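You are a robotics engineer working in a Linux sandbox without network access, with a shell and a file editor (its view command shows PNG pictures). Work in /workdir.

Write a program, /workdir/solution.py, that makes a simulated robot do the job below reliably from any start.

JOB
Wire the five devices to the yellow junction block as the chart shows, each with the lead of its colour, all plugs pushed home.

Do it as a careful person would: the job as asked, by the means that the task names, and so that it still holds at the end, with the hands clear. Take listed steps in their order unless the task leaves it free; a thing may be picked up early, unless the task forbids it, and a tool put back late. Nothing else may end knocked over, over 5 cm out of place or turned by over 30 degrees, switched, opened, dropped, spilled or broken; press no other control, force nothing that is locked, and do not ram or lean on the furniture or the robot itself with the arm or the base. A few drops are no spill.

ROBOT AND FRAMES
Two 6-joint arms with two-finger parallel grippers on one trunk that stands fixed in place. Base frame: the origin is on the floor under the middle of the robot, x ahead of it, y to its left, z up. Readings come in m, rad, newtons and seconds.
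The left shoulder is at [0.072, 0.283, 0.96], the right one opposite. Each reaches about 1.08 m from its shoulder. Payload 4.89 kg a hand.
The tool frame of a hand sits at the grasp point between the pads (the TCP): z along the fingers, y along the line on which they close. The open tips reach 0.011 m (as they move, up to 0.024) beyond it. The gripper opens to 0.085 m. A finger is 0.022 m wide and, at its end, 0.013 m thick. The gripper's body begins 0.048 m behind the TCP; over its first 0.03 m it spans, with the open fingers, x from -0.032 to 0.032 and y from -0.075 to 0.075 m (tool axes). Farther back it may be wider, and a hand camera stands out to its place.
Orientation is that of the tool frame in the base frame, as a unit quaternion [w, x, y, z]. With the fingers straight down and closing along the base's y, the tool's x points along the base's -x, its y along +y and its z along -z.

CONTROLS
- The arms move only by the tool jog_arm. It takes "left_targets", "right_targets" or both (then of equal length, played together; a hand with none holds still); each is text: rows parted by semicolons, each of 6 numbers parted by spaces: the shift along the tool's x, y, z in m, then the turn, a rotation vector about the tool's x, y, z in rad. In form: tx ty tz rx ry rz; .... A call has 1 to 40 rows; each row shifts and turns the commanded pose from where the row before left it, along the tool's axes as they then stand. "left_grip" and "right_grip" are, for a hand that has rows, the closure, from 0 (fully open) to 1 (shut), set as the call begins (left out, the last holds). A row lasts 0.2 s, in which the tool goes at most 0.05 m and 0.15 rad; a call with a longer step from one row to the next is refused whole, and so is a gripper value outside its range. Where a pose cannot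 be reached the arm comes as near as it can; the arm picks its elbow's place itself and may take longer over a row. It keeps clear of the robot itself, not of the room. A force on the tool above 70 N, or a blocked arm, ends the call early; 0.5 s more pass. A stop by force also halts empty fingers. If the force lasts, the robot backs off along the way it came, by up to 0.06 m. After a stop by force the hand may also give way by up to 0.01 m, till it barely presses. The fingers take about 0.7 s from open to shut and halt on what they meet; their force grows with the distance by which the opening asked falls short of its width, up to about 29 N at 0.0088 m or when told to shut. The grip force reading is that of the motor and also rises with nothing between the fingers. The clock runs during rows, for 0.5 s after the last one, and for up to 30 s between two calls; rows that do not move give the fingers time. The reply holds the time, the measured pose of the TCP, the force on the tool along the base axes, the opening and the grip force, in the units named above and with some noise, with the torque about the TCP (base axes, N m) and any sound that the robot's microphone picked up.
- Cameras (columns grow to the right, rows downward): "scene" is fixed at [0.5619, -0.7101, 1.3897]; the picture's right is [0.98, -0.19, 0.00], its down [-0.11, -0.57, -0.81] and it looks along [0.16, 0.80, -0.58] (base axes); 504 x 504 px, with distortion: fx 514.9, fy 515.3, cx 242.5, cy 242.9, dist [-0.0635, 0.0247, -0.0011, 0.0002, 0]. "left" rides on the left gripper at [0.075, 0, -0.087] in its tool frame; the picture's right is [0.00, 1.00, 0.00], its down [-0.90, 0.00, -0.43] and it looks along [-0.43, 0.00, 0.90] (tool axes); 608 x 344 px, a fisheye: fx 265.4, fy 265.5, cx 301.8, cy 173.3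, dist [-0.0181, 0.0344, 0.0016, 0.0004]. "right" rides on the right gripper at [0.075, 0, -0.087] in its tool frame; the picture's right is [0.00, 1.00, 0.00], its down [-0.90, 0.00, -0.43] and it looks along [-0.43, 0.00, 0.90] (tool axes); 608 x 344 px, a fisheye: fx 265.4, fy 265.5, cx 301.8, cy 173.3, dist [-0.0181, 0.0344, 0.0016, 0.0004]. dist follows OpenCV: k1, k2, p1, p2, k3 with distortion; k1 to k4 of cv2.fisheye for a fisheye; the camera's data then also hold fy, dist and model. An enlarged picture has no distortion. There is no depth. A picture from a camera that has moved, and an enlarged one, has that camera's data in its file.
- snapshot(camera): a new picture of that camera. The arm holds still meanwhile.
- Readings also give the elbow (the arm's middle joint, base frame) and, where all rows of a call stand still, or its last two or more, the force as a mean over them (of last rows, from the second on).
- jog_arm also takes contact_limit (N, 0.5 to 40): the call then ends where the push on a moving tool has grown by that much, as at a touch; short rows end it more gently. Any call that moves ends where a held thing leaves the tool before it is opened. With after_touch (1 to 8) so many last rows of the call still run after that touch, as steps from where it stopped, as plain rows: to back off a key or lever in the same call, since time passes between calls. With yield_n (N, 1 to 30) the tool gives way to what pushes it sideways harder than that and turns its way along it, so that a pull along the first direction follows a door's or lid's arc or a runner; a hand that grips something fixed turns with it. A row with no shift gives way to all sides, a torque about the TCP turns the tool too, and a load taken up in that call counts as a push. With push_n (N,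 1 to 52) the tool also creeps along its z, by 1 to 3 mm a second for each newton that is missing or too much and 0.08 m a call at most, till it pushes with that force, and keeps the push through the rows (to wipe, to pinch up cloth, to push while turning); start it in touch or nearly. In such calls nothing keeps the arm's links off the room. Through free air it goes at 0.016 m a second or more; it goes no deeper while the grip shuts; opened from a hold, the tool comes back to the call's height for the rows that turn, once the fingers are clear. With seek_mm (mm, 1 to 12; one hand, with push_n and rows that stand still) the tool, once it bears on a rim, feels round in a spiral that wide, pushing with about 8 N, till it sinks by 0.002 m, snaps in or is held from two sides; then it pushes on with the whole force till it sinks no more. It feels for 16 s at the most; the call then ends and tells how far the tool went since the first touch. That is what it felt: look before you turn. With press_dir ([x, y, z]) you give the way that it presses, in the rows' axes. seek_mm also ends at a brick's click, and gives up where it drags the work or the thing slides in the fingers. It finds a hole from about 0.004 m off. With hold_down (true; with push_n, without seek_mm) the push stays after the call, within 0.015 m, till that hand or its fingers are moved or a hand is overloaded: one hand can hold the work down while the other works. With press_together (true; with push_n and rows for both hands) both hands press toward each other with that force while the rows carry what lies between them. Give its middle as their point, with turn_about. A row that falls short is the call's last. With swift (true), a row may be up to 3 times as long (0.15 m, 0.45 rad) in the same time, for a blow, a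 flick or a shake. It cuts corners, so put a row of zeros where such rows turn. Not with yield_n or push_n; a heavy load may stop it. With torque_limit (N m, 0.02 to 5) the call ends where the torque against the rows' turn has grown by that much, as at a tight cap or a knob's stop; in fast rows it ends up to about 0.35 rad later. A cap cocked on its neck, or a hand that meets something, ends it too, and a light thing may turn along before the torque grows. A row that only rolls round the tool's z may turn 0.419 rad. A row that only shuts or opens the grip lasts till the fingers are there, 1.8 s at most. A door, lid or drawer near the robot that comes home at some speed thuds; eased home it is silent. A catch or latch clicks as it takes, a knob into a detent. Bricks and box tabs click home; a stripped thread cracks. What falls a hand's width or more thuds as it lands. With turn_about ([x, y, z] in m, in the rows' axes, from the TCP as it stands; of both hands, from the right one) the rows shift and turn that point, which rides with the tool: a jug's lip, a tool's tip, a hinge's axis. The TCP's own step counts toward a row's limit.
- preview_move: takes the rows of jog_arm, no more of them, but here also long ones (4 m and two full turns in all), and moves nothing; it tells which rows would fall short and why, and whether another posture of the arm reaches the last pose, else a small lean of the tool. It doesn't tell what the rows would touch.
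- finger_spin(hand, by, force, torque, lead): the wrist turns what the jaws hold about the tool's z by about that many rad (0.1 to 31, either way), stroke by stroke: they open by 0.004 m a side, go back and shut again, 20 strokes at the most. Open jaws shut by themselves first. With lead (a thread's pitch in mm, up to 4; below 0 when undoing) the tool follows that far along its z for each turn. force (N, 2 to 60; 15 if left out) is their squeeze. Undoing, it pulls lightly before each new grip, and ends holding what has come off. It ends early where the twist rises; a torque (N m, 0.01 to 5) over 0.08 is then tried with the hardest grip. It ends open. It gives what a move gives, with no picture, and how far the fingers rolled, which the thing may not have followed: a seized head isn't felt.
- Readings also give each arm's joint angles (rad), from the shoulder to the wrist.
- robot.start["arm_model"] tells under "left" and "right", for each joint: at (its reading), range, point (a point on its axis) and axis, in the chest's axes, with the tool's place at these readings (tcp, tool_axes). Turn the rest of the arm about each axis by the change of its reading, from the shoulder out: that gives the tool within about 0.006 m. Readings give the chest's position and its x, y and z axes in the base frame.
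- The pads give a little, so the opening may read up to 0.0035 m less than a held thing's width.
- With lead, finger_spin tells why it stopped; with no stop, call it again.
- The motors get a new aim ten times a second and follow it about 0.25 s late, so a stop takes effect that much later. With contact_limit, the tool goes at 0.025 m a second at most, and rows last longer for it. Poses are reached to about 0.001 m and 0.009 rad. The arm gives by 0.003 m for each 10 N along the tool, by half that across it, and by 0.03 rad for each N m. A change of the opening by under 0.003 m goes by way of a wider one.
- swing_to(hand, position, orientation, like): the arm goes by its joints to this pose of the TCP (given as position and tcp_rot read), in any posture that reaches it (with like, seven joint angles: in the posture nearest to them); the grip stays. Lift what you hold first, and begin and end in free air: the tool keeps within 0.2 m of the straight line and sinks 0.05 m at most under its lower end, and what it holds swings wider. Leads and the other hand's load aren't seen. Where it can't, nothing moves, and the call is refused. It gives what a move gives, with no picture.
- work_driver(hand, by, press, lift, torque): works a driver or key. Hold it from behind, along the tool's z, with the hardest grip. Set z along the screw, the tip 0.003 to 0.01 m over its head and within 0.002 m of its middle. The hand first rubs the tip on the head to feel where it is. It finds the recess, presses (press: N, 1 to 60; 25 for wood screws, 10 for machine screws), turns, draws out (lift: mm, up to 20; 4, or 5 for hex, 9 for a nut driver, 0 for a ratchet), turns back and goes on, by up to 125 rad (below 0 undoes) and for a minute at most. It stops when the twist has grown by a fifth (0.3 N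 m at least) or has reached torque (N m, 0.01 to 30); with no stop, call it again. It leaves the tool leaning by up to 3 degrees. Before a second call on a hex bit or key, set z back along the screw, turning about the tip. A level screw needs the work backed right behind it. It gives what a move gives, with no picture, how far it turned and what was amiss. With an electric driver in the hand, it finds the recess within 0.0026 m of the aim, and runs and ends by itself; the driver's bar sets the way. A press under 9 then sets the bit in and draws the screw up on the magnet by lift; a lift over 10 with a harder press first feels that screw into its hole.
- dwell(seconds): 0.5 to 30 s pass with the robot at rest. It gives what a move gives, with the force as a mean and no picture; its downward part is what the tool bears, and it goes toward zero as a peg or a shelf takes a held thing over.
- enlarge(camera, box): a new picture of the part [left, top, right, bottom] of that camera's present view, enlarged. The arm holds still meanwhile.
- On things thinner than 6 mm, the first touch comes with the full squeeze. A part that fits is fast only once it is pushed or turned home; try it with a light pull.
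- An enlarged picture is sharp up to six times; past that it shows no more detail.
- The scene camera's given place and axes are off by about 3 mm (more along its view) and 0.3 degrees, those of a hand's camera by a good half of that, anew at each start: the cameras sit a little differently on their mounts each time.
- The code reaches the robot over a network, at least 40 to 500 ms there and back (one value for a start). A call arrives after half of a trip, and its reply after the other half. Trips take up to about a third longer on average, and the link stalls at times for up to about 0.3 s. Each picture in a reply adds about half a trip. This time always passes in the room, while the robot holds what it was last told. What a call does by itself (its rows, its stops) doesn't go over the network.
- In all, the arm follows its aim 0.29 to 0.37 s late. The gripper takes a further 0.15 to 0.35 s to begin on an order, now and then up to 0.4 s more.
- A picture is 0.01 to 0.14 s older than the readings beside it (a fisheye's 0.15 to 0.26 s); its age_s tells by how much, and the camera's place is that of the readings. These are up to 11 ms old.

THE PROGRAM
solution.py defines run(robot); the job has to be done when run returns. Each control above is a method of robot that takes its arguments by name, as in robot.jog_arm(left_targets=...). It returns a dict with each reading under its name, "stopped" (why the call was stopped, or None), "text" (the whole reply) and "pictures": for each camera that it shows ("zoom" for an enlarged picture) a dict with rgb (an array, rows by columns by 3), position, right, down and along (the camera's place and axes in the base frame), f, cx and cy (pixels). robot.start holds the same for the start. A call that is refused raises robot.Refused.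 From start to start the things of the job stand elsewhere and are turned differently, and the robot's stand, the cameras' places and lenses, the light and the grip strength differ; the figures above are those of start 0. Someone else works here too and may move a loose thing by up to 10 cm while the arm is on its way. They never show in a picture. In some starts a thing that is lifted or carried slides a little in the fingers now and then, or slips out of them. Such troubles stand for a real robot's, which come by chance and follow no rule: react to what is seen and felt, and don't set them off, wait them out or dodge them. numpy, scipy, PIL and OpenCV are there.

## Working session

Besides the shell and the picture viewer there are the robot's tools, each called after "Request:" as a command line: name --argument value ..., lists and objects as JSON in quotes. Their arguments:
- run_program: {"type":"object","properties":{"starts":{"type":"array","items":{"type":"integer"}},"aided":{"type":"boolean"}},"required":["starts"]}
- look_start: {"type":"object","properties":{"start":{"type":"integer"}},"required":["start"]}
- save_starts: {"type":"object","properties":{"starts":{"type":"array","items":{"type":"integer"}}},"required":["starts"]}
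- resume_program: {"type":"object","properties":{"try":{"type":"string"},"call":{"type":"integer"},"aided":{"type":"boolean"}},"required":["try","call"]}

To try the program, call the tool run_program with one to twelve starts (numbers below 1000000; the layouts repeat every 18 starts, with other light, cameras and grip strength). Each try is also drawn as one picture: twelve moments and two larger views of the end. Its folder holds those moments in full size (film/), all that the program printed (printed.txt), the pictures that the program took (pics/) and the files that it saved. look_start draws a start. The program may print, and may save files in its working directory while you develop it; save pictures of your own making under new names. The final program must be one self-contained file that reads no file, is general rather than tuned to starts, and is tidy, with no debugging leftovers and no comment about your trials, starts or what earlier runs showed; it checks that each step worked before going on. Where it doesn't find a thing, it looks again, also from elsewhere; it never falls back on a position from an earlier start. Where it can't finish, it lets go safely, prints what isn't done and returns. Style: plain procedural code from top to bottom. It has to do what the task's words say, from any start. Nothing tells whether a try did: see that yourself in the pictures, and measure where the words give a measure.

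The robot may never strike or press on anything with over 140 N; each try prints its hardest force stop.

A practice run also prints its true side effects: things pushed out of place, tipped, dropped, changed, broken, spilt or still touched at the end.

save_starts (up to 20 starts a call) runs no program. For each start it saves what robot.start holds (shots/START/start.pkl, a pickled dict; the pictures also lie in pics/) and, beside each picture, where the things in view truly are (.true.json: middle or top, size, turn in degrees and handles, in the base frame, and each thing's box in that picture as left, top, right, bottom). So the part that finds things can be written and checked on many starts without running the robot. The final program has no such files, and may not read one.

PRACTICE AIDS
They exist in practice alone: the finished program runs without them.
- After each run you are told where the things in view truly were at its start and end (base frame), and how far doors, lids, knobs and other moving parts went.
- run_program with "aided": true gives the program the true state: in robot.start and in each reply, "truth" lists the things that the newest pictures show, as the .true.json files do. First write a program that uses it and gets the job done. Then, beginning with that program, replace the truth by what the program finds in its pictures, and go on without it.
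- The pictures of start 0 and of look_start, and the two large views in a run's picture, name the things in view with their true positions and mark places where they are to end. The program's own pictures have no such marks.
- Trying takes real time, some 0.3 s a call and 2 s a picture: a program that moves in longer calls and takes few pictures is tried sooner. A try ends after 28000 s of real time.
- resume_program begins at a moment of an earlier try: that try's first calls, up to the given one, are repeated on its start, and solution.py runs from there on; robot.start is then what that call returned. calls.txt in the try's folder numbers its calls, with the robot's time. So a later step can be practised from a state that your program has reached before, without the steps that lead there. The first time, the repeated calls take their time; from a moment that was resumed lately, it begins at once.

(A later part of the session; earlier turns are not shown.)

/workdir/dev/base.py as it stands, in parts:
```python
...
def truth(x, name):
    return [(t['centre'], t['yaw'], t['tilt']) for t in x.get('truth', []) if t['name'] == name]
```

```bash
cd /workdir && cat src/70_steps.py
```

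```text
# ---------------------------------------------------------------- getting to know the place

def locate_block(job):
    """Where the yellow block is, roughly, from both hands' cameras."""
    for x, y, z, lean in ((0.62, 0.0, 1.02, 0.6), (0.55, 0.0, 1.08, 0.6), (0.6, 0.12, 1.05, 0.45), (0.6, -0.12, 1.05, 0.45)):
        move(job, {hand: [(np.array([x, y + 0.2 * SIDE[hand], z]), tool_axes(0, lean))] for hand in SIDE}, rest=2)
        lines = [block_line(snapshot(job, hand)) for hand in SIDE]
        if None not in lines:
            block, miss = crossing(lines)
            if miss < 0.02 and 0.6 < block[0] < 1.1:
                return block
    return None


def survey_sockets(job, block):
    """Let each hand measure the sockets with its own camera, so that the camera's errors cancel out later."""
    yaws = []
    for hand in SIDE:
        for shift in ([-0.16, 0.03, 0.12], [-0.19, 0.05, 0.14], [-0.17, -0.02, 0.15], [-0.22, 0.08, 0.13]):
            bring(job, hand, (block + shift, tool_axes(0, 0.5)))
            found = find_sockets(snapshot(job, hand), block)
            if found and all(np.linalg.norm(found[0][name] - known[name]) < 0.015 for known in job.sockets.values() for name in known):
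                job.sockets[hand] = found[0]
                yaws.append(found[1])
                break
    if not yaws:
        return False
    for hand in SIDE:
        job.sockets.setdefault(hand, next(iter(job.sockets.values())))
    job.middle, job.yaw = np.mean([known['port 3'] for known in job.sockets.values()], axis=0), np.mean(yaws)
    job.table = job.middle[2] - SOCKET_HEIGHT
    return True


def feel_table(job, views):
    """Touch a bare spot of the mat to learn its true height."""
    spot = bare_spot(job, views, 0.35, 1)
    axes = tool_axes(job.yaw, LEAN)
    bring(job, 'left', (spot + 0.12 * UP, axes), left_grip=GRIP_SHUT)
    ease(job, 'left', (spot + (TIP_DEPTH + 0.008) * UP, axes))
    if not move(job, {'left': [(spot + (TIP_DEPTH - 0.008) * UP, axes)]}, step=0.0012, contact_limit=3):
        felt = job.reply['left_position'][2] - TIP_DEPTH
        LOG('table', round(job.table, 4), round(felt, 4), job.reply['left_force'], job.reply['stopped'])  # DEV
        if abs(felt - job.table) < 0.006:
            job.table = felt
    move(job, {'left': [(spot + 0.12 * UP, axes)]}, left_grip=GRIP_PLUG)


def look_over_mat(job, attempt):
    """Top views of the mat from both hands, from another place at each attempt."""
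    aside, back, height = ((0, 0.095, 0.245), (-0.09, 0.07, 0.2), (0.09, 0.11, 0.2), (0, 0.15, 0.28), (-0.15, 0.05, 0.24))[attempt % 5]
    places = {'left': 0.25 + aside, 'right': -0.13 + aside}
    move(job, {hand: [within_reach(hand, (mat_point(job, s, back, height), tool_axes(job.yaw, 0)))] for hand, s in places.items()},
         rest=2, left_grip=GRIP_PLUG, right_grip=GRIP_PLUG)
    return [top_view(snapshot(job, hand), mat_point(job, s, 0.135, PLUG_RADIUS), (0.29, 0.64), 0.001) for hand, s in places.items()]


def open_sockets(job, colour):
    return [name for name in CHART[colour] if name not in job.seated]


def doubt(job, plug):
    """Grows with a poor fit, a slanting view and each close look that has found no plug there."""
    in_vain = sum(other.colour == plug.colour and np.linalg.norm(other.centre - plug.centre) < 0.015 for other in job.not_there)
    return 0.4 * abs(plug.centre[1] - plug.view.eye[1]) + 0.2 * in_vain - plug.score


def loose_plugs(job, views, least):
    """For each colour, the plugs that lie on the mat: no more than it has open sockets."""
    loose = {}
    for colour in CHART:
        found = [plug for view in views for plug in find_plugs(view, colour, least) if before_face(job, plug.centre) > 0.02]
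        loose[colour] = []
        for plug in sorted(found, key=lambda plug: doubt(job, plug)):
            if all(np.linalg.norm(plug.centre - other.centre) > 0.02 for other in loose[colour]):
                loose[colour].append(plug)
        del loose[colour][len(open_sockets(job, colour)):]
    return loose


def bare_spot(job, views, wanted, outward=0, tether=None):
    """A spot near s = wanted where a plug can lie and be taken up again; outward says which way it may stray."""
    s, back = grid(np.clip(wanted + np.arange(-20, 21) * 0.01, -0.45, 0.52), np.arange(0.06, 0.17, 0.02)).T
    spots = np.array([mat_point(job, *place) for place in zip(s, back)])
    poses = np.c_[spots[:, :2], np.full(len(spots), job.yaw)]
    room = grid(np.arange(-0.03, 0.031, 0.002), np.arange(-0.034, 0.035, 0.002))
    taken = np.array([1 - sample(view, view.seen * (1 - np.max(list(view.layers.values()), axis=0)), poses, room).mean(1) for view in views])
    nearest = np.argmin([np.abs(spots[:, 1] - view.eye[1]) for view in views], axis=0)
    cost = np.abs(s - wanted) * np.where((s - wanted) * outward < 0, 10, 1) + 0.3 * np.abs(back - 0.08)
    cost += 0.3 * np.minimum(taken[nearest, np.arange(len(spots))] / 0.03, 1)
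    if tether is not None:
        cost += 10 * np.maximum(np.linalg.norm(spots - tether, axis=1) - LEAD_REACH, 0)
    return spots[np.argmin(cost)]


# ---------------------------------------------------------------- handling a plug

def grasp_pose(centre, yaw):
    """The tool's pose that holds a plug with this centre and heading."""
    axes = tool_axes(yaw, LEAN)
    return centre + BODY_MIDDLE * heading(yaw) - PAD_DEPTH * axes[:, 2], axes


def facing(job, yaw):
    """The tool's heading for a part that lies along yaw: the camera stays on the robot's side."""
    return wrap(yaw) if abs(wrap(yaw - job.yaw)) < 1.7 else wrap(yaw + np.pi)


def choose_hand(job, plug, goal):
    start, end = grasp_pose(plug.centre, facing(job, plug.yaw)), grasp_pose(goal, job.yaw)
    return max(SIDE, key=lambda hand: (reach_left(hand, start) > 0.005, min(reach_left(hand, start), reach_left(hand, end))))


def site_trouble(job, plug, pose, thickness, opening):
    """How badly placed a grasp is: leads under the fingers, the devices too near, or a miss there before."""
    trouble = crowding(plug.view, plug.colour, pose, thickness, opening)
    turn = facing(job, pose[2]) - job.yaw
    room = 0.055 * abs(np.sin(turn)) + 0.02 - before_face(job, np.array([*pose[:2], job.table]))
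    return trouble + 5000 * max(room, 0) + 40 * sum(np.linalg.norm(pose[:2] - miss[:2]) < 0.012 for miss in job.misses)


def plug_trouble(job, plug):
    return site_trouble(job, plug, np.array([*(plug.centre + BODY_MIDDLE * heading(plug.yaw))[:2], plug.yaw]), 0.014, 0.025)


def choose_site(job, plug):
    """Where to take hold: the plug itself if the fingers have room there, or else a free piece of its cable."""
    sites = [(plug_trouble(job, plug) - 15, 0.0, plug.centre, plug.yaw)]
    if sites[0][0] > 0:
        sites += [(site_trouble(job, plug, pose, 0.005, 0.014) + 200 * behind, behind, np.array([*pose[:2], plug.centre[2]]), pose[2])
                  for behind, pose in follow_cable(plug)]
    LOG('sites', [(int(s[0]), round(s[1], 3)) for s in sites])  # DEV
    return min(sites, key=lambda site: site[0])[1:]


def look_again(job, hand, plug, points, size, res):
    """The same plug in a close view from where the hand is now, or None if it isn't there any more."""
    view = top_view(close_view(job, hand, points), plug.centre, (size, size), res)
    near = [other for other in find_plugs(view, plug.colour, 0.45) if np.linalg.norm(other.centre - plug.centre) < 0.03]
    return max(near, key=lambda other: other.score - 10 * np.linalg.norm(other.centre - plug.centre), default=None)


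def ring_round(point, radius):
    return [point + radius * heading(angle) for angle in np.arange(8) * np.pi / 4]


def holds(job, hold):
    width = job.reply[hold.hand + '_width']
    return 0.0008 < width < 0.006 if hold.behind else 0.011 < width < 0.0148


def pick_up(job, hand, plug):
    """Take a plug, or its cable, off the mat. Gives what the hand then holds, or None."""
    bring(job, hand, over(job, plug.centre + 0.03 * (job.misses_in_row % 3) * SIDE[hand] * leftward(job.yaw), 0.17))
    seen = look_again(job, hand, plug, ring_round(plug.centre - 0.025 * heading(plug.yaw), 0.075), 0.2, 0.0005)
    LOG('look', plug.colour, seen and CHECK(job, seen))  # DEV
    if seen is None:
        job.not_there.append(plug)
        return None
    behind, centre, yaw = choose_site(job, seen)
    position, axes = grasp_pose(centre, facing(job, yaw))
    opening = GRIP_CABLE if behind else GRIP_PLUG
    if not move(job, {hand: [(position + 0.08 * UP, axes)]}, rest=2, **{hand + '_grip': opening}):
        job.misses.append(centre)
        return None

    # A last look from just above: is it still there, and does it lie on the mat?
    if not behind:
        last = look_again(job, hand, seen, ring_round(seen.centre, 0.045), 0.11, 0.0005)
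        LOG('last', last and CHECK(job, last))  # DEV
        if last is None:
            job.misses.append(centre)
            return None
        meeting, miss = crossing([(one.view.eye, unit(one.centre - one.view.eye)) for one in (seen, last)])
        height = meeting[2] - centre[2]
        LOG('height %.1f miss %.1f' % (height * 1000, miss * 1000))  # DEV
        if miss > 0.003 or not -0.015 < height < 0.06 or abs(wrap(last.yaw - yaw)) > 0.25:
            job.misses.append(centre)
            return None
        centre = meeting - 0.01 * UP if height > 0.02 else centre + (last.centre - centre) @ leftward(yaw) * leftward(yaw)
        position, axes = grasp_pose(centre, facing(job, yaw))
    else:
        position[2] = job.table + TIP_DEPTH

    ease(job, hand, (position, axes))
    hold = SimpleNamespace(hand=hand, colour=plug.colour, behind=behind, opening=opening, plug=seen)
    if job.reply[hand + '_position'][2] < position[2] + 0.005:
        set_grip(job, hand, GRIP_SHUT)
    if holds(job, hold):
        position, axes = tool_pose(job.reply, hand)
        hold.centre = (centre - position) @ axes * [1, 0, 1]
        hold.axis = heading(yaw) @ axes * [1, 0, 1]
        hold.grasp = position, axes
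        hold.backward = facing(job, yaw) != wrap(yaw)
        if ease(job, hand, shifted(job, hand, 0.06 * UP)) and holds(job, hold):
            return hold
        ease(job, hand, hold.grasp)
    job.misses.append(centre)
    let_go(job, hand, opening)
    return None


def carry(job, hold, pose):
    """Carry what the hand holds to a pose, in an arc over any connected leads."""
    start = job.aim[hold.hand]
    far = np.linalg.norm(pose[0][:2] - start[0][:2]) > 0.04
    level = job.table + TIP_DEPTH + (0.085 if job.seated else 0.06)
    arc = [(np.array([*position[:2], max(level, position[2])]), axes) for position, axes in (start, pose)] if far else []
    return ease(job, hold.hand, *arc, pose) and holds(job, hold)


def lay_down(job, hold, spot):
    """Lay the lead's end down so that its plug lies at spot and points toward the devices."""
    hand = hold.hand
    if job.reply[hand + '_width'] > 0.0008:
        along = wrap(np.arctan2(*(hold.grasp[1] @ hold.axis)[1::-1]) - job.yaw)
        turn = np.clip(facing(job, job.yaw + along) - job.yaw - along, -1.4, 1.4)
        position, axes = within_reach(hand, grasp_pose(spot - hold.behind * heading(job.yaw), job.yaw + turn))
        position[2] = job.table + TIP_DEPTH + 0.002
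        if not carry(job, hold, (position, axes)) and job.aim[hand][0][2] > position[2] + 0.005 and job.reply[hand + '_width'] > 0.0008:
            ease(job, hand, shifted(job, hand, (position[2] - job.aim[hand][0][2]) * UP))
    let_go(job, hand, hold.opening)


def entry_axes(job, hold, socket):
    """The tool's axes that put the held plug in line with a socket, rolled about it if the arm is short otherwise."""
    way = heading(job.yaw)
    axes = tool_axes(job.yaw, LEAN)
    axes = turned(np.cross(axes @ unit(hold.axis), way)) @ axes
    for roll in (0.0, 0.15, 0.3, 0.45):
        rolled = turned(-SIDE[hold.hand] * roll * way) @ axes
        if reach_left(hold.hand, (socket - COLLAR_END * way - rolled @ hold.centre, rolled)) > 0.015:
            return rolled
    return None


def look_at_hold(job, hold):
    """Measure how the plug sits in the fingers. Gives the picture, or None if it can't be plugged in like that."""
    position, axes = tool_pose(job.reply, hold.hand)
    centre, axis = position + axes @ hold.centre, axes @ unit(hold.axis)
    pic = close_view(job, hold.hand, [centre - 0.036 * axis, centre + 0.064 * axis])
    centre, axis, score = fit_outline(pic, centre, axis, axes[:, 1], (0.009, 0.004, 0.008, 0.35))
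    LOG('held', CHECK_HELD(job, hold, centre, axis), 'score %.2f' % score)  # DEV
    if score < 0.38:
        return None
    hold.centre, hold.axis = (centre - position) @ axes, axis @ axes
    usual_position, usual_axes = grasp_pose(np.zeros(3), 0.0)
    ahead, _, higher = usual_position + usual_axes @ hold.centre
    return pic if -0.007 < ahead < 0.009 and higher > -0.006 and abs((usual_axes @ hold.axis)[2]) < 0.22 else None


def find_hole(job, pic, socket, within):
    """The open hole of a socket in a picture, or None."""
    marks = socket_marks(pic, socket, job.yaw, (0.03, 0.03), 0.0003)
    LOG('marks', [(np.round((m - socket) * 1000, 1)[1:].tolist(), round(float(s), 2)) for m, s in marks[:2]])  # DEV
    return next((mark for mark, score in marks if score > 0.25 and np.linalg.norm(mark - socket) < within), None)


def view_socket(job, hand, socket):
    return close_view(job, hand, [socket - 0.055 * heading(job.yaw), socket + 0.016 * UP])


def seat_gap(job, pic, socket):
    """How far a plug stands out from its home in a socket, or None if no plug shows there."""
    way = heading(job.yaw)
    home = socket - COLLAR_END * way
    side = unit(np.cross(pic['position'] - home, way))
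    centre, _, score = fit_outline(pic, home - 0.003 * way, way, side, (0.009, 0.004, 0.003, 0.1))
    sight, up = centre - pic['position'], np.cross(way, side)
    gap = (home - centre - sight * ((home - centre) @ up) / (sight @ up)) @ way
    LOG('gap %.1f score %.2f' % (gap * 1000, score))  # DEV
    return gap if score > 0.33 else None


def push_home(job, hand, tip, search):
    """Push along the socket's axis, feeling round for the hole. True if the plug is heard to snap in."""
    jog(job, {hand: [np.zeros(6)] * 3}, push_n=15, seek_mm=search, press_dir=(heading(job.yaw) @ job.aim[hand][1]).tolist(),
        turn_about=tip.tolist())
    job.aim[hand] = tool_pose(job.reply, hand)
    return 'snap' in heard(job)


def plug_in(job, hold, name):
    """Push the held plug home in the named socket. If that fails, the hand is back from the face."""
    hand, way = hold.hand, heading(job.yaw)
    socket = job.sockets[hand][name]
    for search in (4, 6, 8):
        axes = entry_axes(job, hold, socket)
        if axes is None or not carry(job, hold, (socket - 0.043 * way - axes @ hold.centre, axes)):
            return False
        pic = look_at_hold(job, hold)
        axes = entry_axes(job, hold, socket)
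        if pic is None or axes is None:
            return False
        hole = find_hole(job, pic, socket, 0.005)
        hole = socket if hole is None else hole
        tip = hold.centre + PIN_END * unit(hold.axis)
        if not carry(job, hold, (hole - 0.007 * way - axes @ tip, axes)):
            continue
        snapped = push_home(job, hand, tip, search)
        gap = seat_gap(job, view_socket(job, hand, hole), hole)
        if snapped and holds(job, hold) and (gap is None or gap < 0.005):
            job.seated[name] = SimpleNamespace(hand=hand, socket=hole, stands_out=False)
            let_go(job, hand)
            return True
        move(job, {hand: [shifted(job, hand, -0.02 * way)]}, step=0.005)
        if not holds(job, hold):
            return False
    return False


def press_again(job, seat, gap):
    """Take hold of a plug that stands out of its socket and push it in."""
    hand, centre = seat.hand, seat.socket - (COLLAR_END + gap) * heading(job.yaw)
    position, axes = grasp_pose(np.zeros(3), job.yaw)
    hold = SimpleNamespace(hand=hand, behind=0.0, centre=-position @ axes, axis=heading(job.yaw) @ axes)
    axes = entry_axes(job, hold, seat.socket)
    if axes is not None:
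        position = centre - axes @ hold.centre
        bring(job, hand, (position - 0.07 * axes[:, 2], axes))
        if ease(job, hand, (position, axes)) and set_grip(job, hand, GRIP_SHUT) and holds(job, hold):
            push_home(job, hand, hold.centre + PIN_END * hold.axis, 1)
        let_go(job, hand)


def inspect(job):
    """Look at each seated plug again; push it in if it stands out, and strike it off if its socket is empty."""
    job.pop_heard = False
    for name, seat in sorted(job.seated.items(), key=lambda item: (item[1].hand, item[1].socket[1])):
        for attempt, back in enumerate((0.05, 0.09, 0.03, 0.07)):
            bring(job, seat.hand, over(job, seat.socket - back * heading(job.yaw), 0.19))
            pic = view_socket(job, seat.hand, seat.socket)
            gap = seat_gap(job, pic, seat.socket)
            seat.stands_out = gap is not None and gap > 0.004
            if gap is not None and not seat.stands_out:
                break
            if gap is None and find_hole(job, pic, seat.socket, 0.007) is not None:
                SAY('  empty', name)  # DEV
                del job.seated[name]
                break
            if seat.stands_out and attempt in (1, 2):
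                SAY('  press again', name)  # DEV
                press_again(job, seat, gap)
```

```bash
cd /workdir && cat src/80_run.py src/dev_spy.py build.sh dev/res.py dev/key.sh
```

```text
# ---------------------------------------------------------------- the plan

def socket_place(job, name):
    return job.sockets['left'][name]


def span(job, colour):
    return sorted(to_left(job, socket_place(job, name)) for name in CHART[colour])


def order_of_work(job, loose):
    """(colour, side): the lead with the shortest span, then those on its left and those on its right, from the inside outward."""
    lying = sorted(CHART, key=lambda colour: np.mean([to_left(job, plug.centre) for plug in loose[colour]] or span(job, colour)))
    first = lying.index(min(CHART, key=lambda colour: np.ptp(span(job, colour))))
    return [(lying[first], 0)] + [(colour, 1) for colour in lying[first + 1:]] + [(colour, -1) for colour in lying[:first][::-1]]


def plug_in_the_way(job, order, loose, current):
    """The outermost plug of a waiting lead that the leads before it would cover or touch: (plug, where to, side) or None."""
    found = None
    for side in (-1, 1):
        edge = -np.inf
        for colour, own_side in order:
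            plugs = sorted(loose[colour], key=lambda plug: side * to_left(job, plug.centre))
            waiting = own_side == side and colour != current and len(open_sockets(job, colour)) == 2 and job.moves[colour] < 6
            limit = edge + 0.04
            for plug in plugs if own_side in (0, side) else []:
                place = side * to_left(job, plug.centre)
                if waiting and place < limit < 0.48:
                    place = limit + 0.022
                    found = plug, side * place, side
                limit, edge = place + 0.045, max(edge, place)
            edge = max(edge, *(side * s for s in span(job, colour)))
    return found


def next_connection(job, colour, plugs):
    """The plug and socket to join next: a short way that neither drags nor covers the lead's other plug."""
    def cost(choice):
        plug, name = choice
        start, end = to_left(job, plug.centre), to_left(job, socket_place(job, name))
        total = abs(end - start) + min(plug_trouble(job, plug), 100) / 400
        for other in plugs:
            if other is not plug:
                toward = np.sign(to_left(job, other.centre) - start)
                total += 3 * max(np.linalg.norm(other.centre - mat_point(job, end, COLLAR_END)) - LEAD_REACH, 0)
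                total += 0.5 * (toward * (to_left(job, other.centre) - end) < 0.04)
                total += 0.15 * (toward * (np.mean(span(job, colour)) - end) < 0)
        return total
    return min(((plug, name) for plug in plugs for name in open_sockets(job, colour)), key=cost)


def tether(job, colour):
    """The socket that holds the lead's other end, if one does."""
    return next((job.seated[name].socket for name in CHART[colour] if name in job.seated), None)


def make_room(job, views, plug, wanted, side):
    """Move a waiting plug outward. True if the hand got hold of it."""
    spot = bare_spot(job, views, wanted, side)
    SAY('park', plug.colour, '%.2f>%.2f' % (to_left(job, plug.centre), to_left(job, spot)))  # DEV
    job.moves[plug.colour] += 1
    hold = pick_up(job, choose_hand(job, plug, spot), plug)
    if hold:
        lay_down(job, hold, spot)
    return hold is not None


def connect(job, views, plug, name):
    """Put a plug in its socket, or else lay it where it is easier to take. True if the hand got hold of it."""
    SAY('join', plug.colour, '%.2f' % to_left(job, plug.centre), name)  # DEV
    job.tries[plug.colour] += 1
    hold = pick_up(job, choose_hand(job, plug, socket_place(job, name)), plug)
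    if hold and (hold.behind or hold.backward or not plug_in(job, hold, name)):
        SAY('  relay', hold.behind, hold.backward, holds(job, hold))  # DEV
        lay_down(job, hold, bare_spot(job, views, to_left(job, job.aim[hold.hand][0]), tether=tether(job, plug.colour)))
    return hold is not None


def lead_in_turn(job, order):
    return next((colour for colour, _ in order if open_sockets(job, colour) and job.tries[colour] < 16), None)


def wire_up(job):
    views = look_over_mat(job, 0)
    order = order_of_work(job, loose_plugs(job, views, 0.55))
    LOG('order', order)  # DEV
    feel_table(job, views)
    while colour := lead_in_turn(job, order):
        views = look_over_mat(job, job.misses_in_row)
        patient = job.misses_in_row < 2
        loose = loose_plugs(job, views, 0.55 if patient else 0.42)
        LOG('\nt=%.0f' % job.reply['time'], colour, {c[0]: [CHECK(job, p, True) for p in v] for c, v in loose.items()})  # DEV
        if len(loose[colour]) < (len(open_sockets(job, colour)) if patient else 1):
            SAY('  not seen', colour)  # DEV
            job.tries[colour] += 1
            got_hold = False
        elif in_the_way := plug_in_the_way(job, order, loose, colour):
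            got_hold = make_room(job, views, *in_the_way)
        else:
            got_hold = connect(job, views, *next_connection(job, colour, loose[colour]))
        SAY('  no hold') if not got_hold else None  # DEV
        job.misses_in_row = 0 if got_hold else job.misses_in_row + 1
        if job.pop_heard or not lead_in_turn(job, order):
            inspect(job)


def run(robot):
    robot = SPY(robot)  # DEV
    job = SimpleNamespace(robot=robot, reply=robot.start, aim={hand: tool_pose(robot.start, hand) for hand in SIDE}, last_picture={},
                          sockets={}, seated={}, pop_heard=False, not_there=[], misses=[], misses_in_row=0,
                          moves=dict.fromkeys(CHART, 0), tries=dict.fromkeys(CHART, 0))
    try:
        block = locate_block(job)
        if block is not None and survey_sockets(job, block):
            wire_up(job)
        else:
            print('The block and its sockets were not found.')
    except robot.Refused as refusal:
        print('The robot refused a call:', refusal)
        for hand in SIDE:
            set_grip(job, hand, GRIP_PLUG)
            ease(job, hand, shifted(job, hand, 0.1 * UP))
    move(job, {hand: [rest_pose(hand)] for hand in SIDE})
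    undone = ['%s lead to %s' % (colour, name) for colour, names in CHART.items() for name in names
              if name not in job.seated or job.seated[name].stands_out]
    print('Not done: ' + ', '.join(undone) + '.' if undone else 'All five devices are wired.')


import json, re, time
np.set_printoptions(precision=4, suppress=True, linewidth=250)
def LOG(*a):
    with open('log.txt', 'a') as f: print(*a, file=f)
def SAY(*a):
    LOG('>>>', *a)
    with open('say.txt', 'a') as f: print('%.0f' % SPY.now, *a, file=f)
class SPY:
    now = 0; truth = []; n = 0
    def __init__(s, robot): s.r = robot; s.start = robot.start; s.Refused = robot.Refused
    def __getattr__(s, name):
        def call(**kw):
            x = getattr(s.r, name)(**kw); SPY.n += 1
            if 'time' in x: SPY.now = x['time']
            if x.get('pictures'):
                SPY.truth = x.get('truth', [])
                with open('truth.jsonl', 'a') as f: print(json.dumps([SPY.n, name, kw, SPY.truth, {k: np.array(v).tolist() for k, v in getattr(s, 'last', {}).items() if k.endswith(('position', 'rot', 'width'))}]), file=f)
            if name == 'jog_arm':
                s.last = x
                hs = [h for h in SIDE if h + '_targets' in kw]
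                extra = ' '.join(l for l in x['text'].split('\n') if not l.startswith(('left', 'right', 'chest', 'time')))
                if len(hs) == 1 or x['stopped'] or extra:
                    h = hs[0]
                    LOG('  #%d %.1f' % (SPY.n, x['time']), h[0], np.array(x[h + '_position']), 'F', x[h + '_force'], 'w', x[h + '_width'],
                        *[k for k in ('contact_limit', 'seek_mm') if k in kw], (x['stopped'] or '')[:150], extra[:200])
            return x
        return call
def CHECK(job, p, short=False):
    T = [t for t in SPY.truth if t['name'] == p.colour + ' plug']
    out = '%.3f/%.3f/%d s%.2f' % (to_left(job, p.centre), before_face(job, p.centre), np.degrees(p.yaw), p.score)
    if T:
        t = min(T, key=lambda t: np.linalg.norm(t['centre'] - p.centre)); e = (p.centre - t['centre']) * 1000
        dy = np.degrees(wrap(p.yaw - np.radians(t['yaw'] + 90)))
        if not short or np.linalg.norm(e) > 8: out += ' err %.1f %.1f %.1f yaw %.0f tilt %d' % (*e, dy, t['tilt'])
    return out
def CHECK_HELD(job, hold, centre, axis):
    p, R = tool_pose(job.reply, hold.hand)
    out = 'slide %s pitch %.1f' % (np.round((centre - p - R @ hold.centre) * 1000, 1), np.degrees(np.arcsin(axis[2])))
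    T = [t for t in SPY.truth if t['name'] == hold.colour + ' plug']
    if T:
        t = min(T, key=lambda t: np.linalg.norm(t['centre'] - centre))
        out += ' err %s tilt %d' % (np.round((centre - t['centre']) * 1000, 1), t['tilt'])
    return out
#!/bin/bash
# ./build.sh dev|final [out]
cd /workdir; out=${2:-solution.py}
if [ "$1" = dev ]; then cat src/[1-9]*.py src/dev_spy.py > $out; else cat src/[1-9]*.py | grep -v '# DEV$' > $out; fi
python3 -m py_compile $out && wc -l $out
import sys,glob,re
for d in sorted(glob.glob('/workdir/runs/%s_*'%sys.argv[1]),key=lambda d:int(d.split('start')[1])):
    try: t=open(d+'/say.txt').read().strip().split('\n')
    except: continue
    t=[re.sub(r'\s+',' ',x).replace('join ','J').replace('park ','P').replace('light barrier','LB').replace('stop valve','SV').replace('air sensor','AS').replace('port ','p') for x in t]
    if len(sys.argv)>2: print(d.split('/')[-1],'; '.join(t))
    else:
        odd=[(t[i-1] if not ' ' in x[:0] and t[i-1].split()[1][0] in 'JP' else '')+' => '+x for i,x in enumerate(t) if x.split()[1][0] not in 'JP']
        print(d.split('/')[-1],'L%d'%(int(d.split('start')[1])%18),'parks',sum(' P' in x for x in t),'joins',sum(' J' in x for x in t),'|','; '.join(odd))
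#!/bin/bash
# key lines of a log, one step a line
grep -v '^t=\|^$' $1/log.txt | sed -E 's/stopped in row [0-9]+ \((left|right) hand\): /STOP:/g; s/the force on the tool changed by as much as was asked.*/touch/; s/it sank and bears again.*(the (left|right) tool went since the first touch: )/went/; s/it sank and bears again[^[]*$/sank/' | grep -v '^  #.*w 0.0[0-9]*  *\(contact_limit\)\? *$' | grep -v '^sites \[(-15, 0.0)\]' | tr '\n' '|' | sed 's/>>>/\n>>>/g; s/  */ /g' | cut -c1-${2:-700}
```

```bash
cd /workdir && python3 dev/res.py 012 all | grep 'start38\|start37' ; ls runs/012_start38; dev/key.sh runs/012_start38 900 | sed -n '14,34p'
```

```text
012_start37 30 Pgreen 0.26>0.43; 67 Pgreen 0.18>0.36; 107 Pred 0.21>0.30; 141 Pred 0.18>0.23; 177 Pwhite 0.08>0.17; 210 Pwhite -0.01>0.10; 245 Pgreen 0.42>0.47; 276 Pgreen 0.36>0.41; 308 Pred 0.30>0.36; 341 Pred 0.24>0.29; 373 Pwhite 0.16>0.21; 405 Pwhite 0.21>0.24; 438 Pwhite 0.11>0.17; 471 Jblue -0.04 p5; 509 Jblue 0.11 beacon; 526 relay 0.051000000000000004 False True; 544 Jblue 0.08 beacon; 589 Jwhite 0.17 buzzer; 628 Pgreen 0.41>0.50; 664 Jwhite 0.25 p4; 715 Jred 0.29 LB; 751 Jred 0.37 p1; 798 Jgreen 0.28 SV; 807 no hold; 811 Jgreen 0.25 SV; 829 no hold; 832 Jgreen 0.34 SV; 838 no hold; 841 Jgreen 0.25 SV; 846 no hold; 849 Jgreen 0.32 SV; 869 no hold; 873 Jgreen 0.33 SV; 890 relay 0.036 True True; 907 Jgreen 0.36 SV; 951 Jgreen 0.36 p3; 971 relay 0.0 False False; 978 Jgreen 0.36 p3; 1030 Jyellow -0.18 AS; 1069 Jyellow -0.27 p2
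012_start38 30 Pgreen 0.27>0.42; 65 Pgreen 0.18>0.35; 101 Pred 0.12>0.28; 136 Pred 0.04>0.21; 172 Pwhite -0.02>0.06; 206 Pwhite -0.11>-0.01; 240 Pyellow -0.22>-0.29; 274 Pyellow -0.13>-0.22; 308 Pyellow -0.17>-0.21; 338 Jblue -0.07 p5; 373 Pwhite 0.05>0.10; 408 Jblue -0.16 beacon; 443 Jwhite 0.10 buzzer; 466 relay 0.0 False True; 480 not seen white; 480 no hold; 482 not seen white; 482 no hold; 486 Jwhite 0.14 buzzer; 524 not seen white; 524 no hold; 527 not seen white; 527 no hold; 531 Jwhite -0.04 p4; 535 no hold; 539 Jwhite -0.04 p4; 543 no hold; 548 Jwhite 0.14 p4; 553 no hold; 557 Jwhite -0.03 p4; 561 no hold; 566 Jwhite -0.05 p4; 571 no hold; 574 Jwhite 0.12 p4; 578 no hold; 582 Jwhite -0.03 p4; 586 no hold; 591 Jwhite -0.01 p4; 596 no hold; 600 Jwhite 0.13 p4; 605 no hold; 609 Jwhite 0.14 p4; 614 no hold; 618 Jred 0.27 LB; 652 Jred 0.20 p1; 694 Jgreen 0.35 SV; 736 Jgreen 0.42 p3; 789 Jyellow -0.22 AS; 824 Jyellow -0.30 p2
calls.txt
film
film.png
log.txt
pics
printed.txt
say.txt
solution.py
truth.jsonl
>>> join white 0.10 buzzer|look white 0.097/0.076/39 s0.90 err 3.4 1.4 0.5 yaw -1 tilt 90|last 0.099/0.075/39 s0.88 err 4.7 3.3 0.5 yaw -1 tilt 90|height 4.8 miss 0.1|held slide [-8.2 0.5 3.7] pitch -4.2 err [-4.5 1.4 4.7] tilt 90 score 0.51|
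>>> relay 0.0 False True|
>>> not seen white|
>>> no hold|
>>> not seen white|
>>> no hold|
>>> join white 0.14 buzzer|look white 0.141/0.088/49 s0.88 err 3.9 -0.8 0.5 yaw -2 tilt 90|last 0.145/0.089/50 s0.88 err 3.3 4.0 0.5 yaw -0 tilt 90|height 5.9 miss 0.7|held slide [-1.9 -0.3 1.4] pitch -0.8 err [1. 0.4 0.8] tilt 89 score 0.49|marks [([1.1, 1.1], 0.52), ([-11.0, -3.9], 0.19)]| #211 515.8 l [0.8166 0.0101 0.8053] F [-1.3, -1.0, 1.3] w 0.0127 seek_mm STOP:went[0.0084, -0.0004, 0.0002] heard: snap STOP:sank|gap -1.1 score 0.57|
>>> not seen white|
>>> no hold|
>>> not seen white|
>>> no hold|
>>> join white -0.04 port 4|look white None|
>>> no hold|
>>> join white -0.04 port 4|look white None|
>>> no hold|
>>> join white 0.14 port 4|look white None|
>>> no hold|
>>> join white -0.03 port 4|look white None|
>>> no hold|
>>> join white -0.05 port 4|look white None|
>>> no hold|
```

```bash
cd /workdir && awk '/join white 0.10 buzzer/,/join white 0.14 buzzer/' runs/012_start38/log.txt | cut -c1-250; ls runs/012_start38/pics | sed -n '95,135p' | tr '\n' ' '; sed -n '178,205p' runs/012_start38/calls.txt | cut -c1-150
```

```text
>>> join white 0.10 buzzer
look white 0.097/0.076/39 s0.90 err 3.4 1.4 0.5 yaw -1 tilt 90
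sites [(-15, 0.0)]
  #182 449.6 l [ 0.758  -0.0422  0.8446] F [-0.1, 0.0, 0.3] w 0.0247  
last 0.099/0.075/39 s0.88 err 4.7 3.3 0.5 yaw -1 tilt 90
height 4.8 miss 0.1
  #184 454.1 l [ 0.7566 -0.0436  0.7657] F [-0.5, 0.0, -0.2] w 0.0247 contact_limit  
  #185 456.1 l [ 0.7567 -0.0436  0.7658] F [1.2, -0.6, 0.0] w 0.0129  
  #186 459.5 l [ 0.7564 -0.0415  0.8266] F [-0.2, 0.2, -0.2] w 0.0129 contact_limit  
  #187 465.8 l [0.7865 0.0109 0.8063] F [-0.5, -0.8, -0.4] w 0.0133 contact_limit  
held slide [-8.2  0.5  3.7] pitch -4.2 err [-4.5  1.4  4.7] tilt 90 score 0.51
>>>   relay 0.0 False True
  #189 470.2 l [0.7513 0.0099 0.7689] F [-0.4, -0.7, -0.4] w 0.0127 contact_limit  
  #190 472.2 l [0.7513 0.01   0.7691] F [1.1, 0.2, 0.3] w 0.0251  
  #191 476.9 l [0.7287 0.0111 0.8561] F [0.0, 1.0, 0.7] w 0.0251 contact_limit  

t=480 white {'r': ['0.275/0.080/1 s0.89', '0.209/0.076/4 s0.89'], 'y': ['-0.217/0.078/0 s0.89', '-0.290/0.080/10 s0.88'], 'g': ['0.348/0.079/5 s0.90', '0.418/0.085/3 s0.89'], 'w': ['0.141/0.089/49 s0.86'], 'b': []}
>>>   not seen white
>>>   no hold

t=482 white {'r': ['0.211/0.076/5 s0.90', '0.276/0.082/2 s0.89'], 'y': ['-0.217/0.078/2 s0.90', '-0.291/0.080/11 s0.89'], 'g': ['0.349/0.081/5 s0.86', '0.420/0.087/5 s0.75'], 'w': ['0.143/0.090/50 s0.87'], 'b': []}
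>>>   not seen white
>>>   no hold

t=486 white {'r': ['0.273/0.080/0 s0.89', '0.208/0.075/4 s0.88'], 'y': ['-0.217/0.078/0 s0.87', '-0.290/0.080/9 s0.77'], 'g': ['0.346/0.079/5 s0.88', '0.417/0.084/3 s0.89'], 'w': ['0.140/0.087/50 s0.87', '0.524/0.260/-89 s0.43 err -167.4 382.8 0.5 ya
>>> join white 0.14 buzzer
174_zoom.json 174_zoom.png 177_zoom.json 177_zoom.png 182_left.json 182_left.png 183_right.json 183_right.png 185_zoom.json 185_zoom.png 187_zoom.json 187_zoom.png 196_left.json 196_left.png 197_right.json 197_right.png 199_zoom.json 199_zoom.png 201_zoom.json 201_zoom.png 207_zoom.json 207_zoom.png 210_zoom.json 210_zoom.png 215_left.json 215_left.png 216_right.json 216_right.png 218_zoom.json 218_zoom.png 220_zoom.json 220_zoom.png 225_zoom.json 225_zoom.png 231_left.json 231_left.png 232_right.json 232_right.png 234_left.json 234_left.png 235_right.json 178 443.3 s snapshot
179 443.6 s snapshot
180 446.9 s jog_arm
181 447.0 s enlarge
182 449.6 s jog_arm
183 449.8 s enlarge
184 454.1 s jog_arm
185 456.1 s jog_arm
186 459.5 s jog_arm
187 465.8 s jog_arm
188 465.9 s enlarge
189 470.2 s jog_arm
190 472.2 s jog_arm
191 476.9 s jog_arm
192 479.7 s jog_arm
193 479.8 s snapshot
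194 480.1 s snapshot
195 482.5 s jog_arm
196 482.7 s snapshot
197 483.0 s snapshot
198 485.8 s jog_arm
199 485.9 s snapshot
200 486.2 s snapshot
201 490.1 s jog_arm
202 490.2 s enlarge
203 493.3 s jog_arm
204 493.4 s enlarge
205 497.8 s jog_arm
```

```bash
cd /workdir && ls runs/012_start38/pics/*.png | xargs -n1 basename | sort -n | awk -F_ '$1>170 && $1<260' | tr '\n' ' '; python3 - <<'E'
import json
for l in open('runs/012_start38/truth.jsonl'):
    n,name,kw,T,last=json.loads(l)
    if 170<=n<=235:
        print(n,name,kw.get('camera'),[(t['centre'],t['yaw'],t['tilt']) for t in T if t['name']=='white plug'])
E
```

```text
174_zoom.png 177_zoom.png 182_left.png 183_right.png 185_zoom.png 187_zoom.png 196_left.png 197_right.png 199_zoom.png 201_zoom.png 207_zoom.png 210_zoom.png 215_left.png 216_right.png 218_zoom.png 220_zoom.png 225_zoom.png 231_left.png 232_right.png 234_left.png 235_right.png 237_left.png 238_right.png 240_zoom.png 242_zoom.png 248_zoom.png 251_zoom.png 256_left.png 257_right.png 259_left.png 171 enlarge right [([0.761, -0.038, 0.746], -54.0, 90), ([0.811, -0.121, 0.749], -49.0, 83)]
174 enlarge right [([0.761, -0.04, 0.746], -50.0, 90), ([0.811, -0.121, 0.749], -50.0, 84)]
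178 snapshot left [([0.761, -0.04, 0.746], -50.0, 90), ([0.811, -0.121, 0.749], -50.0, 84)]
179 snapshot right [([0.761, -0.04, 0.746], -50.0, 90), ([0.811, -0.121, 0.749], -50.0, 84)]
181 enlarge left [([0.761, -0.04, 0.746], -50.0, 90), ([0.811, -0.121, 0.749], -50.0, 84)]
183 enlarge left [([0.761, -0.04, 0.746], -50.0, 90), ([0.811, -0.121, 0.749], -50.0, 84)]
188 enlarge left [([0.792, 0.01, 0.786], -90.0, 90), ([0.823, -0.123, 0.752], -43.0, 70)]
193 snapshot left [([0.748, 0.006, 0.746], -39.0, 90), ([0.816, -0.133, 0.75], -50.0, 78)]
194 snapshot right [([0.748, 0.006, 0.746], -39.0, 90), ([0.816, -0.133, 0.75], -50.0, 78)]
196 snapshot left [([0.748, 0.006, 0.746], -39.0, 90), ([0.816, -0.133, 0.75], -50.0, 78)]
197 snapshot right [([0.748, 0.006, 0.746], -39.0, 90), ([0.816, -0.133, 0.75], -50.0, 78)]
199 snapshot left [([0.748, 0.006, 0.746], -39.0, 90), ([0.816, -0.133, 0.75], -50.0, 78)]
200 snapshot right [([0.748, 0.006, 0.746], -39.0, 90), ([0.816, -0.133, 0.75], -50.0, 78)]
202 enlarge left [([0.748, 0.006, 0.746], -39.0, 90), ([0.816, -0.133, 0.75], -50.0, 78)]
204 enlarge left [([0.748, 0.006, 0.746], -39.0, 90), ([0.816, -0.133, 0.75], -50.0, 78)]
209 enlarge left [([0.796, 0.012, 0.786], -89.0, 89), ([0.822, -0.136, 0.752], -49.0, 68)]
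212 enlarge left [([0.824, 0.01, 0.785], -90.0, 89), ([0.823, -0.137, 0.753], -45.0, 67)]
216 snapshot left [([0.824, 0.01, 0.785], -89.0, 90), ([0.823, -0.137, 0.753], -45.0, 67)]
217 snapshot right [([0.824, 0.01, 0.785], -89.0, 90), ([0.823, -0.137, 0.753], -45.0, 67)]
219 snapshot left [([0.824, 0.01, 0.785], -89.0, 90), ([0.823, -0.137, 0.753], -45.0, 67)]
220 snapshot right [([0.824, 0.01, 0.785], -89.0, 90), ([0.823, -0.137, 0.753], -45.0, 67)]
222 snapshot left [([0.824, 0.01, 0.785], -89.0, 90), ([0.823, -0.137, 0.753], -45.0, 67)]
223 snapshot right [([0.824, 0.01, 0.785], -89.0, 90), ([0.823, -0.137, 0.753], -45.0, 67)]
225 enlarge right [([0.824, 0.01, 0.785], -89.0, 90), ([0.823, -0.137, 0.753], -45.0, 67)]
227 snapshot left [([0.824, 0.01, 0.785], -89.0, 90), ([0.823, -0.137, 0.753], -45.0, 67)]
228 snapshot right [([0.824, 0.01, 0.785], -89.0, 90), ([0.823, -0.137, 0.753], -45.0, 67)]
230 enlarge right [([0.824, 0.01, 0.785], -89.0, 90), ([0.823, -0.137, 0.753], -45.0, 67)]
232 snapshot left [([0.824, 0.01, 0.785], -89.0, 90), ([0.823, -0.137, 0.753], -45.0, 67)]
233 snapshot right [([0.824, 0.01, 0.785], -89.0, 90), ([0.823, -0.137, 0.753], -45.0, 67)]
235 enlarge right [([0.824, 0.01, 0.785], -89.0, 90), ([0.823, -0.137, 0.753], -45.0, 67)]
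```

```bash
cd /workdir && python3 - <<'E'
import json
prev=None
for l in open('runs/012_start38/truth.jsonl'):
    n,name,kw,T,last=json.loads(l)
    w=[(t['centre'],t['yaw'],t['tilt']) for t in T if t['name']=='white plug']
    if n<=183 and w!=prev: print(n,name,kw.get('camera'),w)
    prev=w
E
dev/key.sh runs/012_start38 900 | sed -n '5,13p'; ls runs/012_start38/pics/*.png | xargs -n1 basename | sort -n | awk -F_ '$1<=200' | tr '\n' ' '
```

```text
2 snapshot left [([0.796, -0.152, 0.746], -91.0, 90), ([0.796, -0.242, 0.746], -90.0, 90)]
81 snapshot left [([0.759, -0.078, 0.746], -68.0, 90), ([0.794, -0.241, 0.746], -103.0, 90)]
94 snapshot left [([0.746, -0.086, 0.746], -72.0, 90), ([0.762, -0.144, 0.747], -65.0, 90)]
141 enlarge right [([0.746, -0.084, 0.747], -68.0, 90), ([0.785, -0.136, 0.75], -36.0, 77)]
144 enlarge right [([0.747, -0.084, 0.747], -61.0, 90), ([0.797, -0.127, 0.75], -34.0, 79)]
161 snapshot left [([0.761, -0.038, 0.746], -56.0, 90), ([0.812, -0.122, 0.749], -48.0, 81)]
171 enlarge right [([0.761, -0.038, 0.746], -54.0, 90), ([0.811, -0.121, 0.749], -49.0, 83)]
174 enlarge right [([0.761, -0.04, 0.746], -50.0, 90), ([0.811, -0.121, 0.749], -50.0, 84)]
>>> park red 0.04>0.21|look red 0.038/0.103/-49 s0.94 err 0.6 0.2 0.5 yaw -0 tilt 90|last 0.033/0.098/-48 s0.89 err 4.8 -4.1 0.5 yaw 1 tilt 90|height 9.7 miss 1.3|
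>>> park white -0.02>0.06|look white -0.019/0.039/0 s0.90 err 5.0 -2.2 0.5 yaw 0 tilt 90|last -0.019/0.040/0 s0.88 err 4.5 -1.9 0.5 yaw 1 tilt 90|height -1.2 miss 0.1| #77 195.4 r [ 0.7501 -0.0786 0.7684] F [1.4, 0.2, 1.3] w 0.0126 contact_limit STOP:touch|
>>> park white -0.11>-0.01|look white -0.108/0.042/-13 s0.87 err 4.0 -2.4 0.5 yaw -1 tilt 90|last -0.108/0.041/-13 s0.88 err 5.2 -2.6 0.5 yaw -1 tilt 90|height 3.1 miss 0.1|
>>> park yellow -0.22>-0.29|look yellow -0.215/0.153/8 s0.93 err 3.4 -2.7 0.5 yaw 0 tilt 90|last -0.214/0.151/8 s0.88 err 5.5 -1.7 0.5 yaw 0 tilt 90|height 5.9 miss 0.2|
>>> park yellow -0.13>-0.22|look yellow -0.129/0.164/39 s0.94 err 3.3 -1.0 -0.5 yaw -0 tilt 90|sites [(67, 0.0), (126, 0.036), (105, 0.041), (99, 0.046), (80, 0.051), (56, 0.056), (34, 0.061), (14, 0.066), (14, 0.071), (15, 0.076), (16, 0.081), (17, 0.086)]| #112 285.5 r [ 0.6152 -0.3171 0.7662] F [0.3, 0.2, -0.3] w 0.0131 contact_limit STOP:touch|
>>> park yellow -0.17>-0.21|look yellow -0.171/0.111/33 s0.93 err 3.2 -1.3 0.5 yaw -1 tilt 90|sites [(15, 0.0), (7, 0.036), (8, 0.041), (9, 0.046), (10, 0.051), (11, 0.056), (12, 0.061), (13, 0.066), (14, 0.071), (15, 0.076), (18, 0.081), (46, 0.086)]|
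>>> join blue -0.07 port 5|look blue -0.070/0.080/-4 s0.92 err 2.7 -2.6 0.5 yaw -0 tilt 90|last -0.070/0.077/-4 s0.87 err 5.3 -2.1 0.5 yaw -0 tilt 90|height 6.3 miss 0.4|held slide [-2.6 -2.7 -1.4] pitch 0.0 err [ 1.2 -2.1 -2.1] tilt 90 score 0.54|marks [([-1.8, -2.2], 0.33), ([9.2, -7.9], 0.25)]| #143 363.6 r [ 0.8176 -0.2158 0.8051] F [-0.1, -0.2, 1.6] w 0.0125 seek_mm STOP:went[0.0071, 0.0003, 0.0004] heard: snap STOP:sank|gap -3.1 score 0.56|
>>> park white 0.05>0.10|look white 0.050/0.090/29 s0.92 err 3.2 -1.2 -0.5 yaw 0 tilt 90|last 0.053/0.086/29 s0.88 err 7.4 1.3 -0.5 yaw 0 tilt 90|height 10.4 miss 0.5| #154 384.4 r [ 0.7421 -0.0882 0.7662] F [0.4, 0.0, 0.1] w 0.0254 contact_limit STOP:touch|
>>> join blue -0.16 beacon|look blue -0.163/0.049/-12 s0.92 err 2.9 -2.1 0.5 yaw -1 tilt 90|last -0.164/0.047/-12 s0.86 err 5.6 -3.6 0.5 yaw -1 tilt 90|height 7.5 miss 0.3|held slide [-0. -0.8 -1.6] pitch 1.2 err [ 3.2 -1.5 -2. ] tilt 90 score 0.56|marks [([-0.5, -0.5], 0.52), ([10.8, -8.8], 0.17)]| #173 433.9 r [ 0.8166 -0.2789 0.8049] F [-2.3, 0.6, -0.3] w 0.013 seek_mm STOP:went[0.0069, 0.0001, 0.0001] heard: snap STOP:sank|gap -0.6 score 0.54|
000_left.png 000_right.png 000_scene.png 002_left.png 003_right.png 006_left.png 009_right.png 011_left.png 012_right.png 020_left.png 021_right.png 024_zoom.png 026_zoom.png 038_left.png 039_right.png 042_zoom.png 044_zoom.png 056_left.png 057_right.png 060_zoom.png 062_zoom.png 073_left.png 074_right.png 076_zoom.png 078_zoom.png 089_left.png 090_right.png 092_zoom.png 094_zoom.png 104_left.png 105_right.png 108_zoom.png 110_zoom.png 120_left.png 121_right.png 124_zoom.png 126_zoom.png 135_left.png 136_right.png 139_zoom.png 149_left.png 150_right.png 152_zoom.png 163_left.png 164_right.png 166_zoom.png 168_zoom.png 174_zoom.png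 177_zoom.png 182_left.png 183_right.png 185_zoom.png 187_zoom.png 196_left.png 197_right.png 199_zoom.png 
```

```bash
cd /workdir && cat dev/sheet.py; P=runs/012_start38/pics; python3 dev/sheet.py /tmp/a.png 3 600 $P/011_left.png $P/012_right.png $P/104_left.png $P/105_right.png $P/163_left.png $P/164_right.png $P/166_zoom.png $P/174_zoom.png $P/183_right.png
```

```text
import sys,glob,cv2,numpy as np,os
def sheet(files,out,cols=4,cell=450):
    ims=[]
    for f in files:
        im=cv2.imread(f); s=cell/max(im.shape[:2]); im=cv2.resize(im,None,fx=s,fy=s,interpolation=cv2.INTER_AREA)
        c=np.zeros((cell,cell,3),np.uint8); c[:im.shape[0],:im.shape[1]]=im[:cell,:cell]
        cv2.putText(c,os.path.basename(f),(3,15),0,0.5,(0,255,255),1); ims.append(c)
    while len(ims)%cols: ims.append(np.zeros_like(ims[0]))
    cv2.imwrite(out,np.vstack([np.hstack(ims[i:i+cols]) for i in range(0,len(ims),cols)]))
if __name__=='__main__':
    sheet(sys.argv[4:],sys.argv[1],int(sys.argv[2]),int(sys.argv[3]))
```

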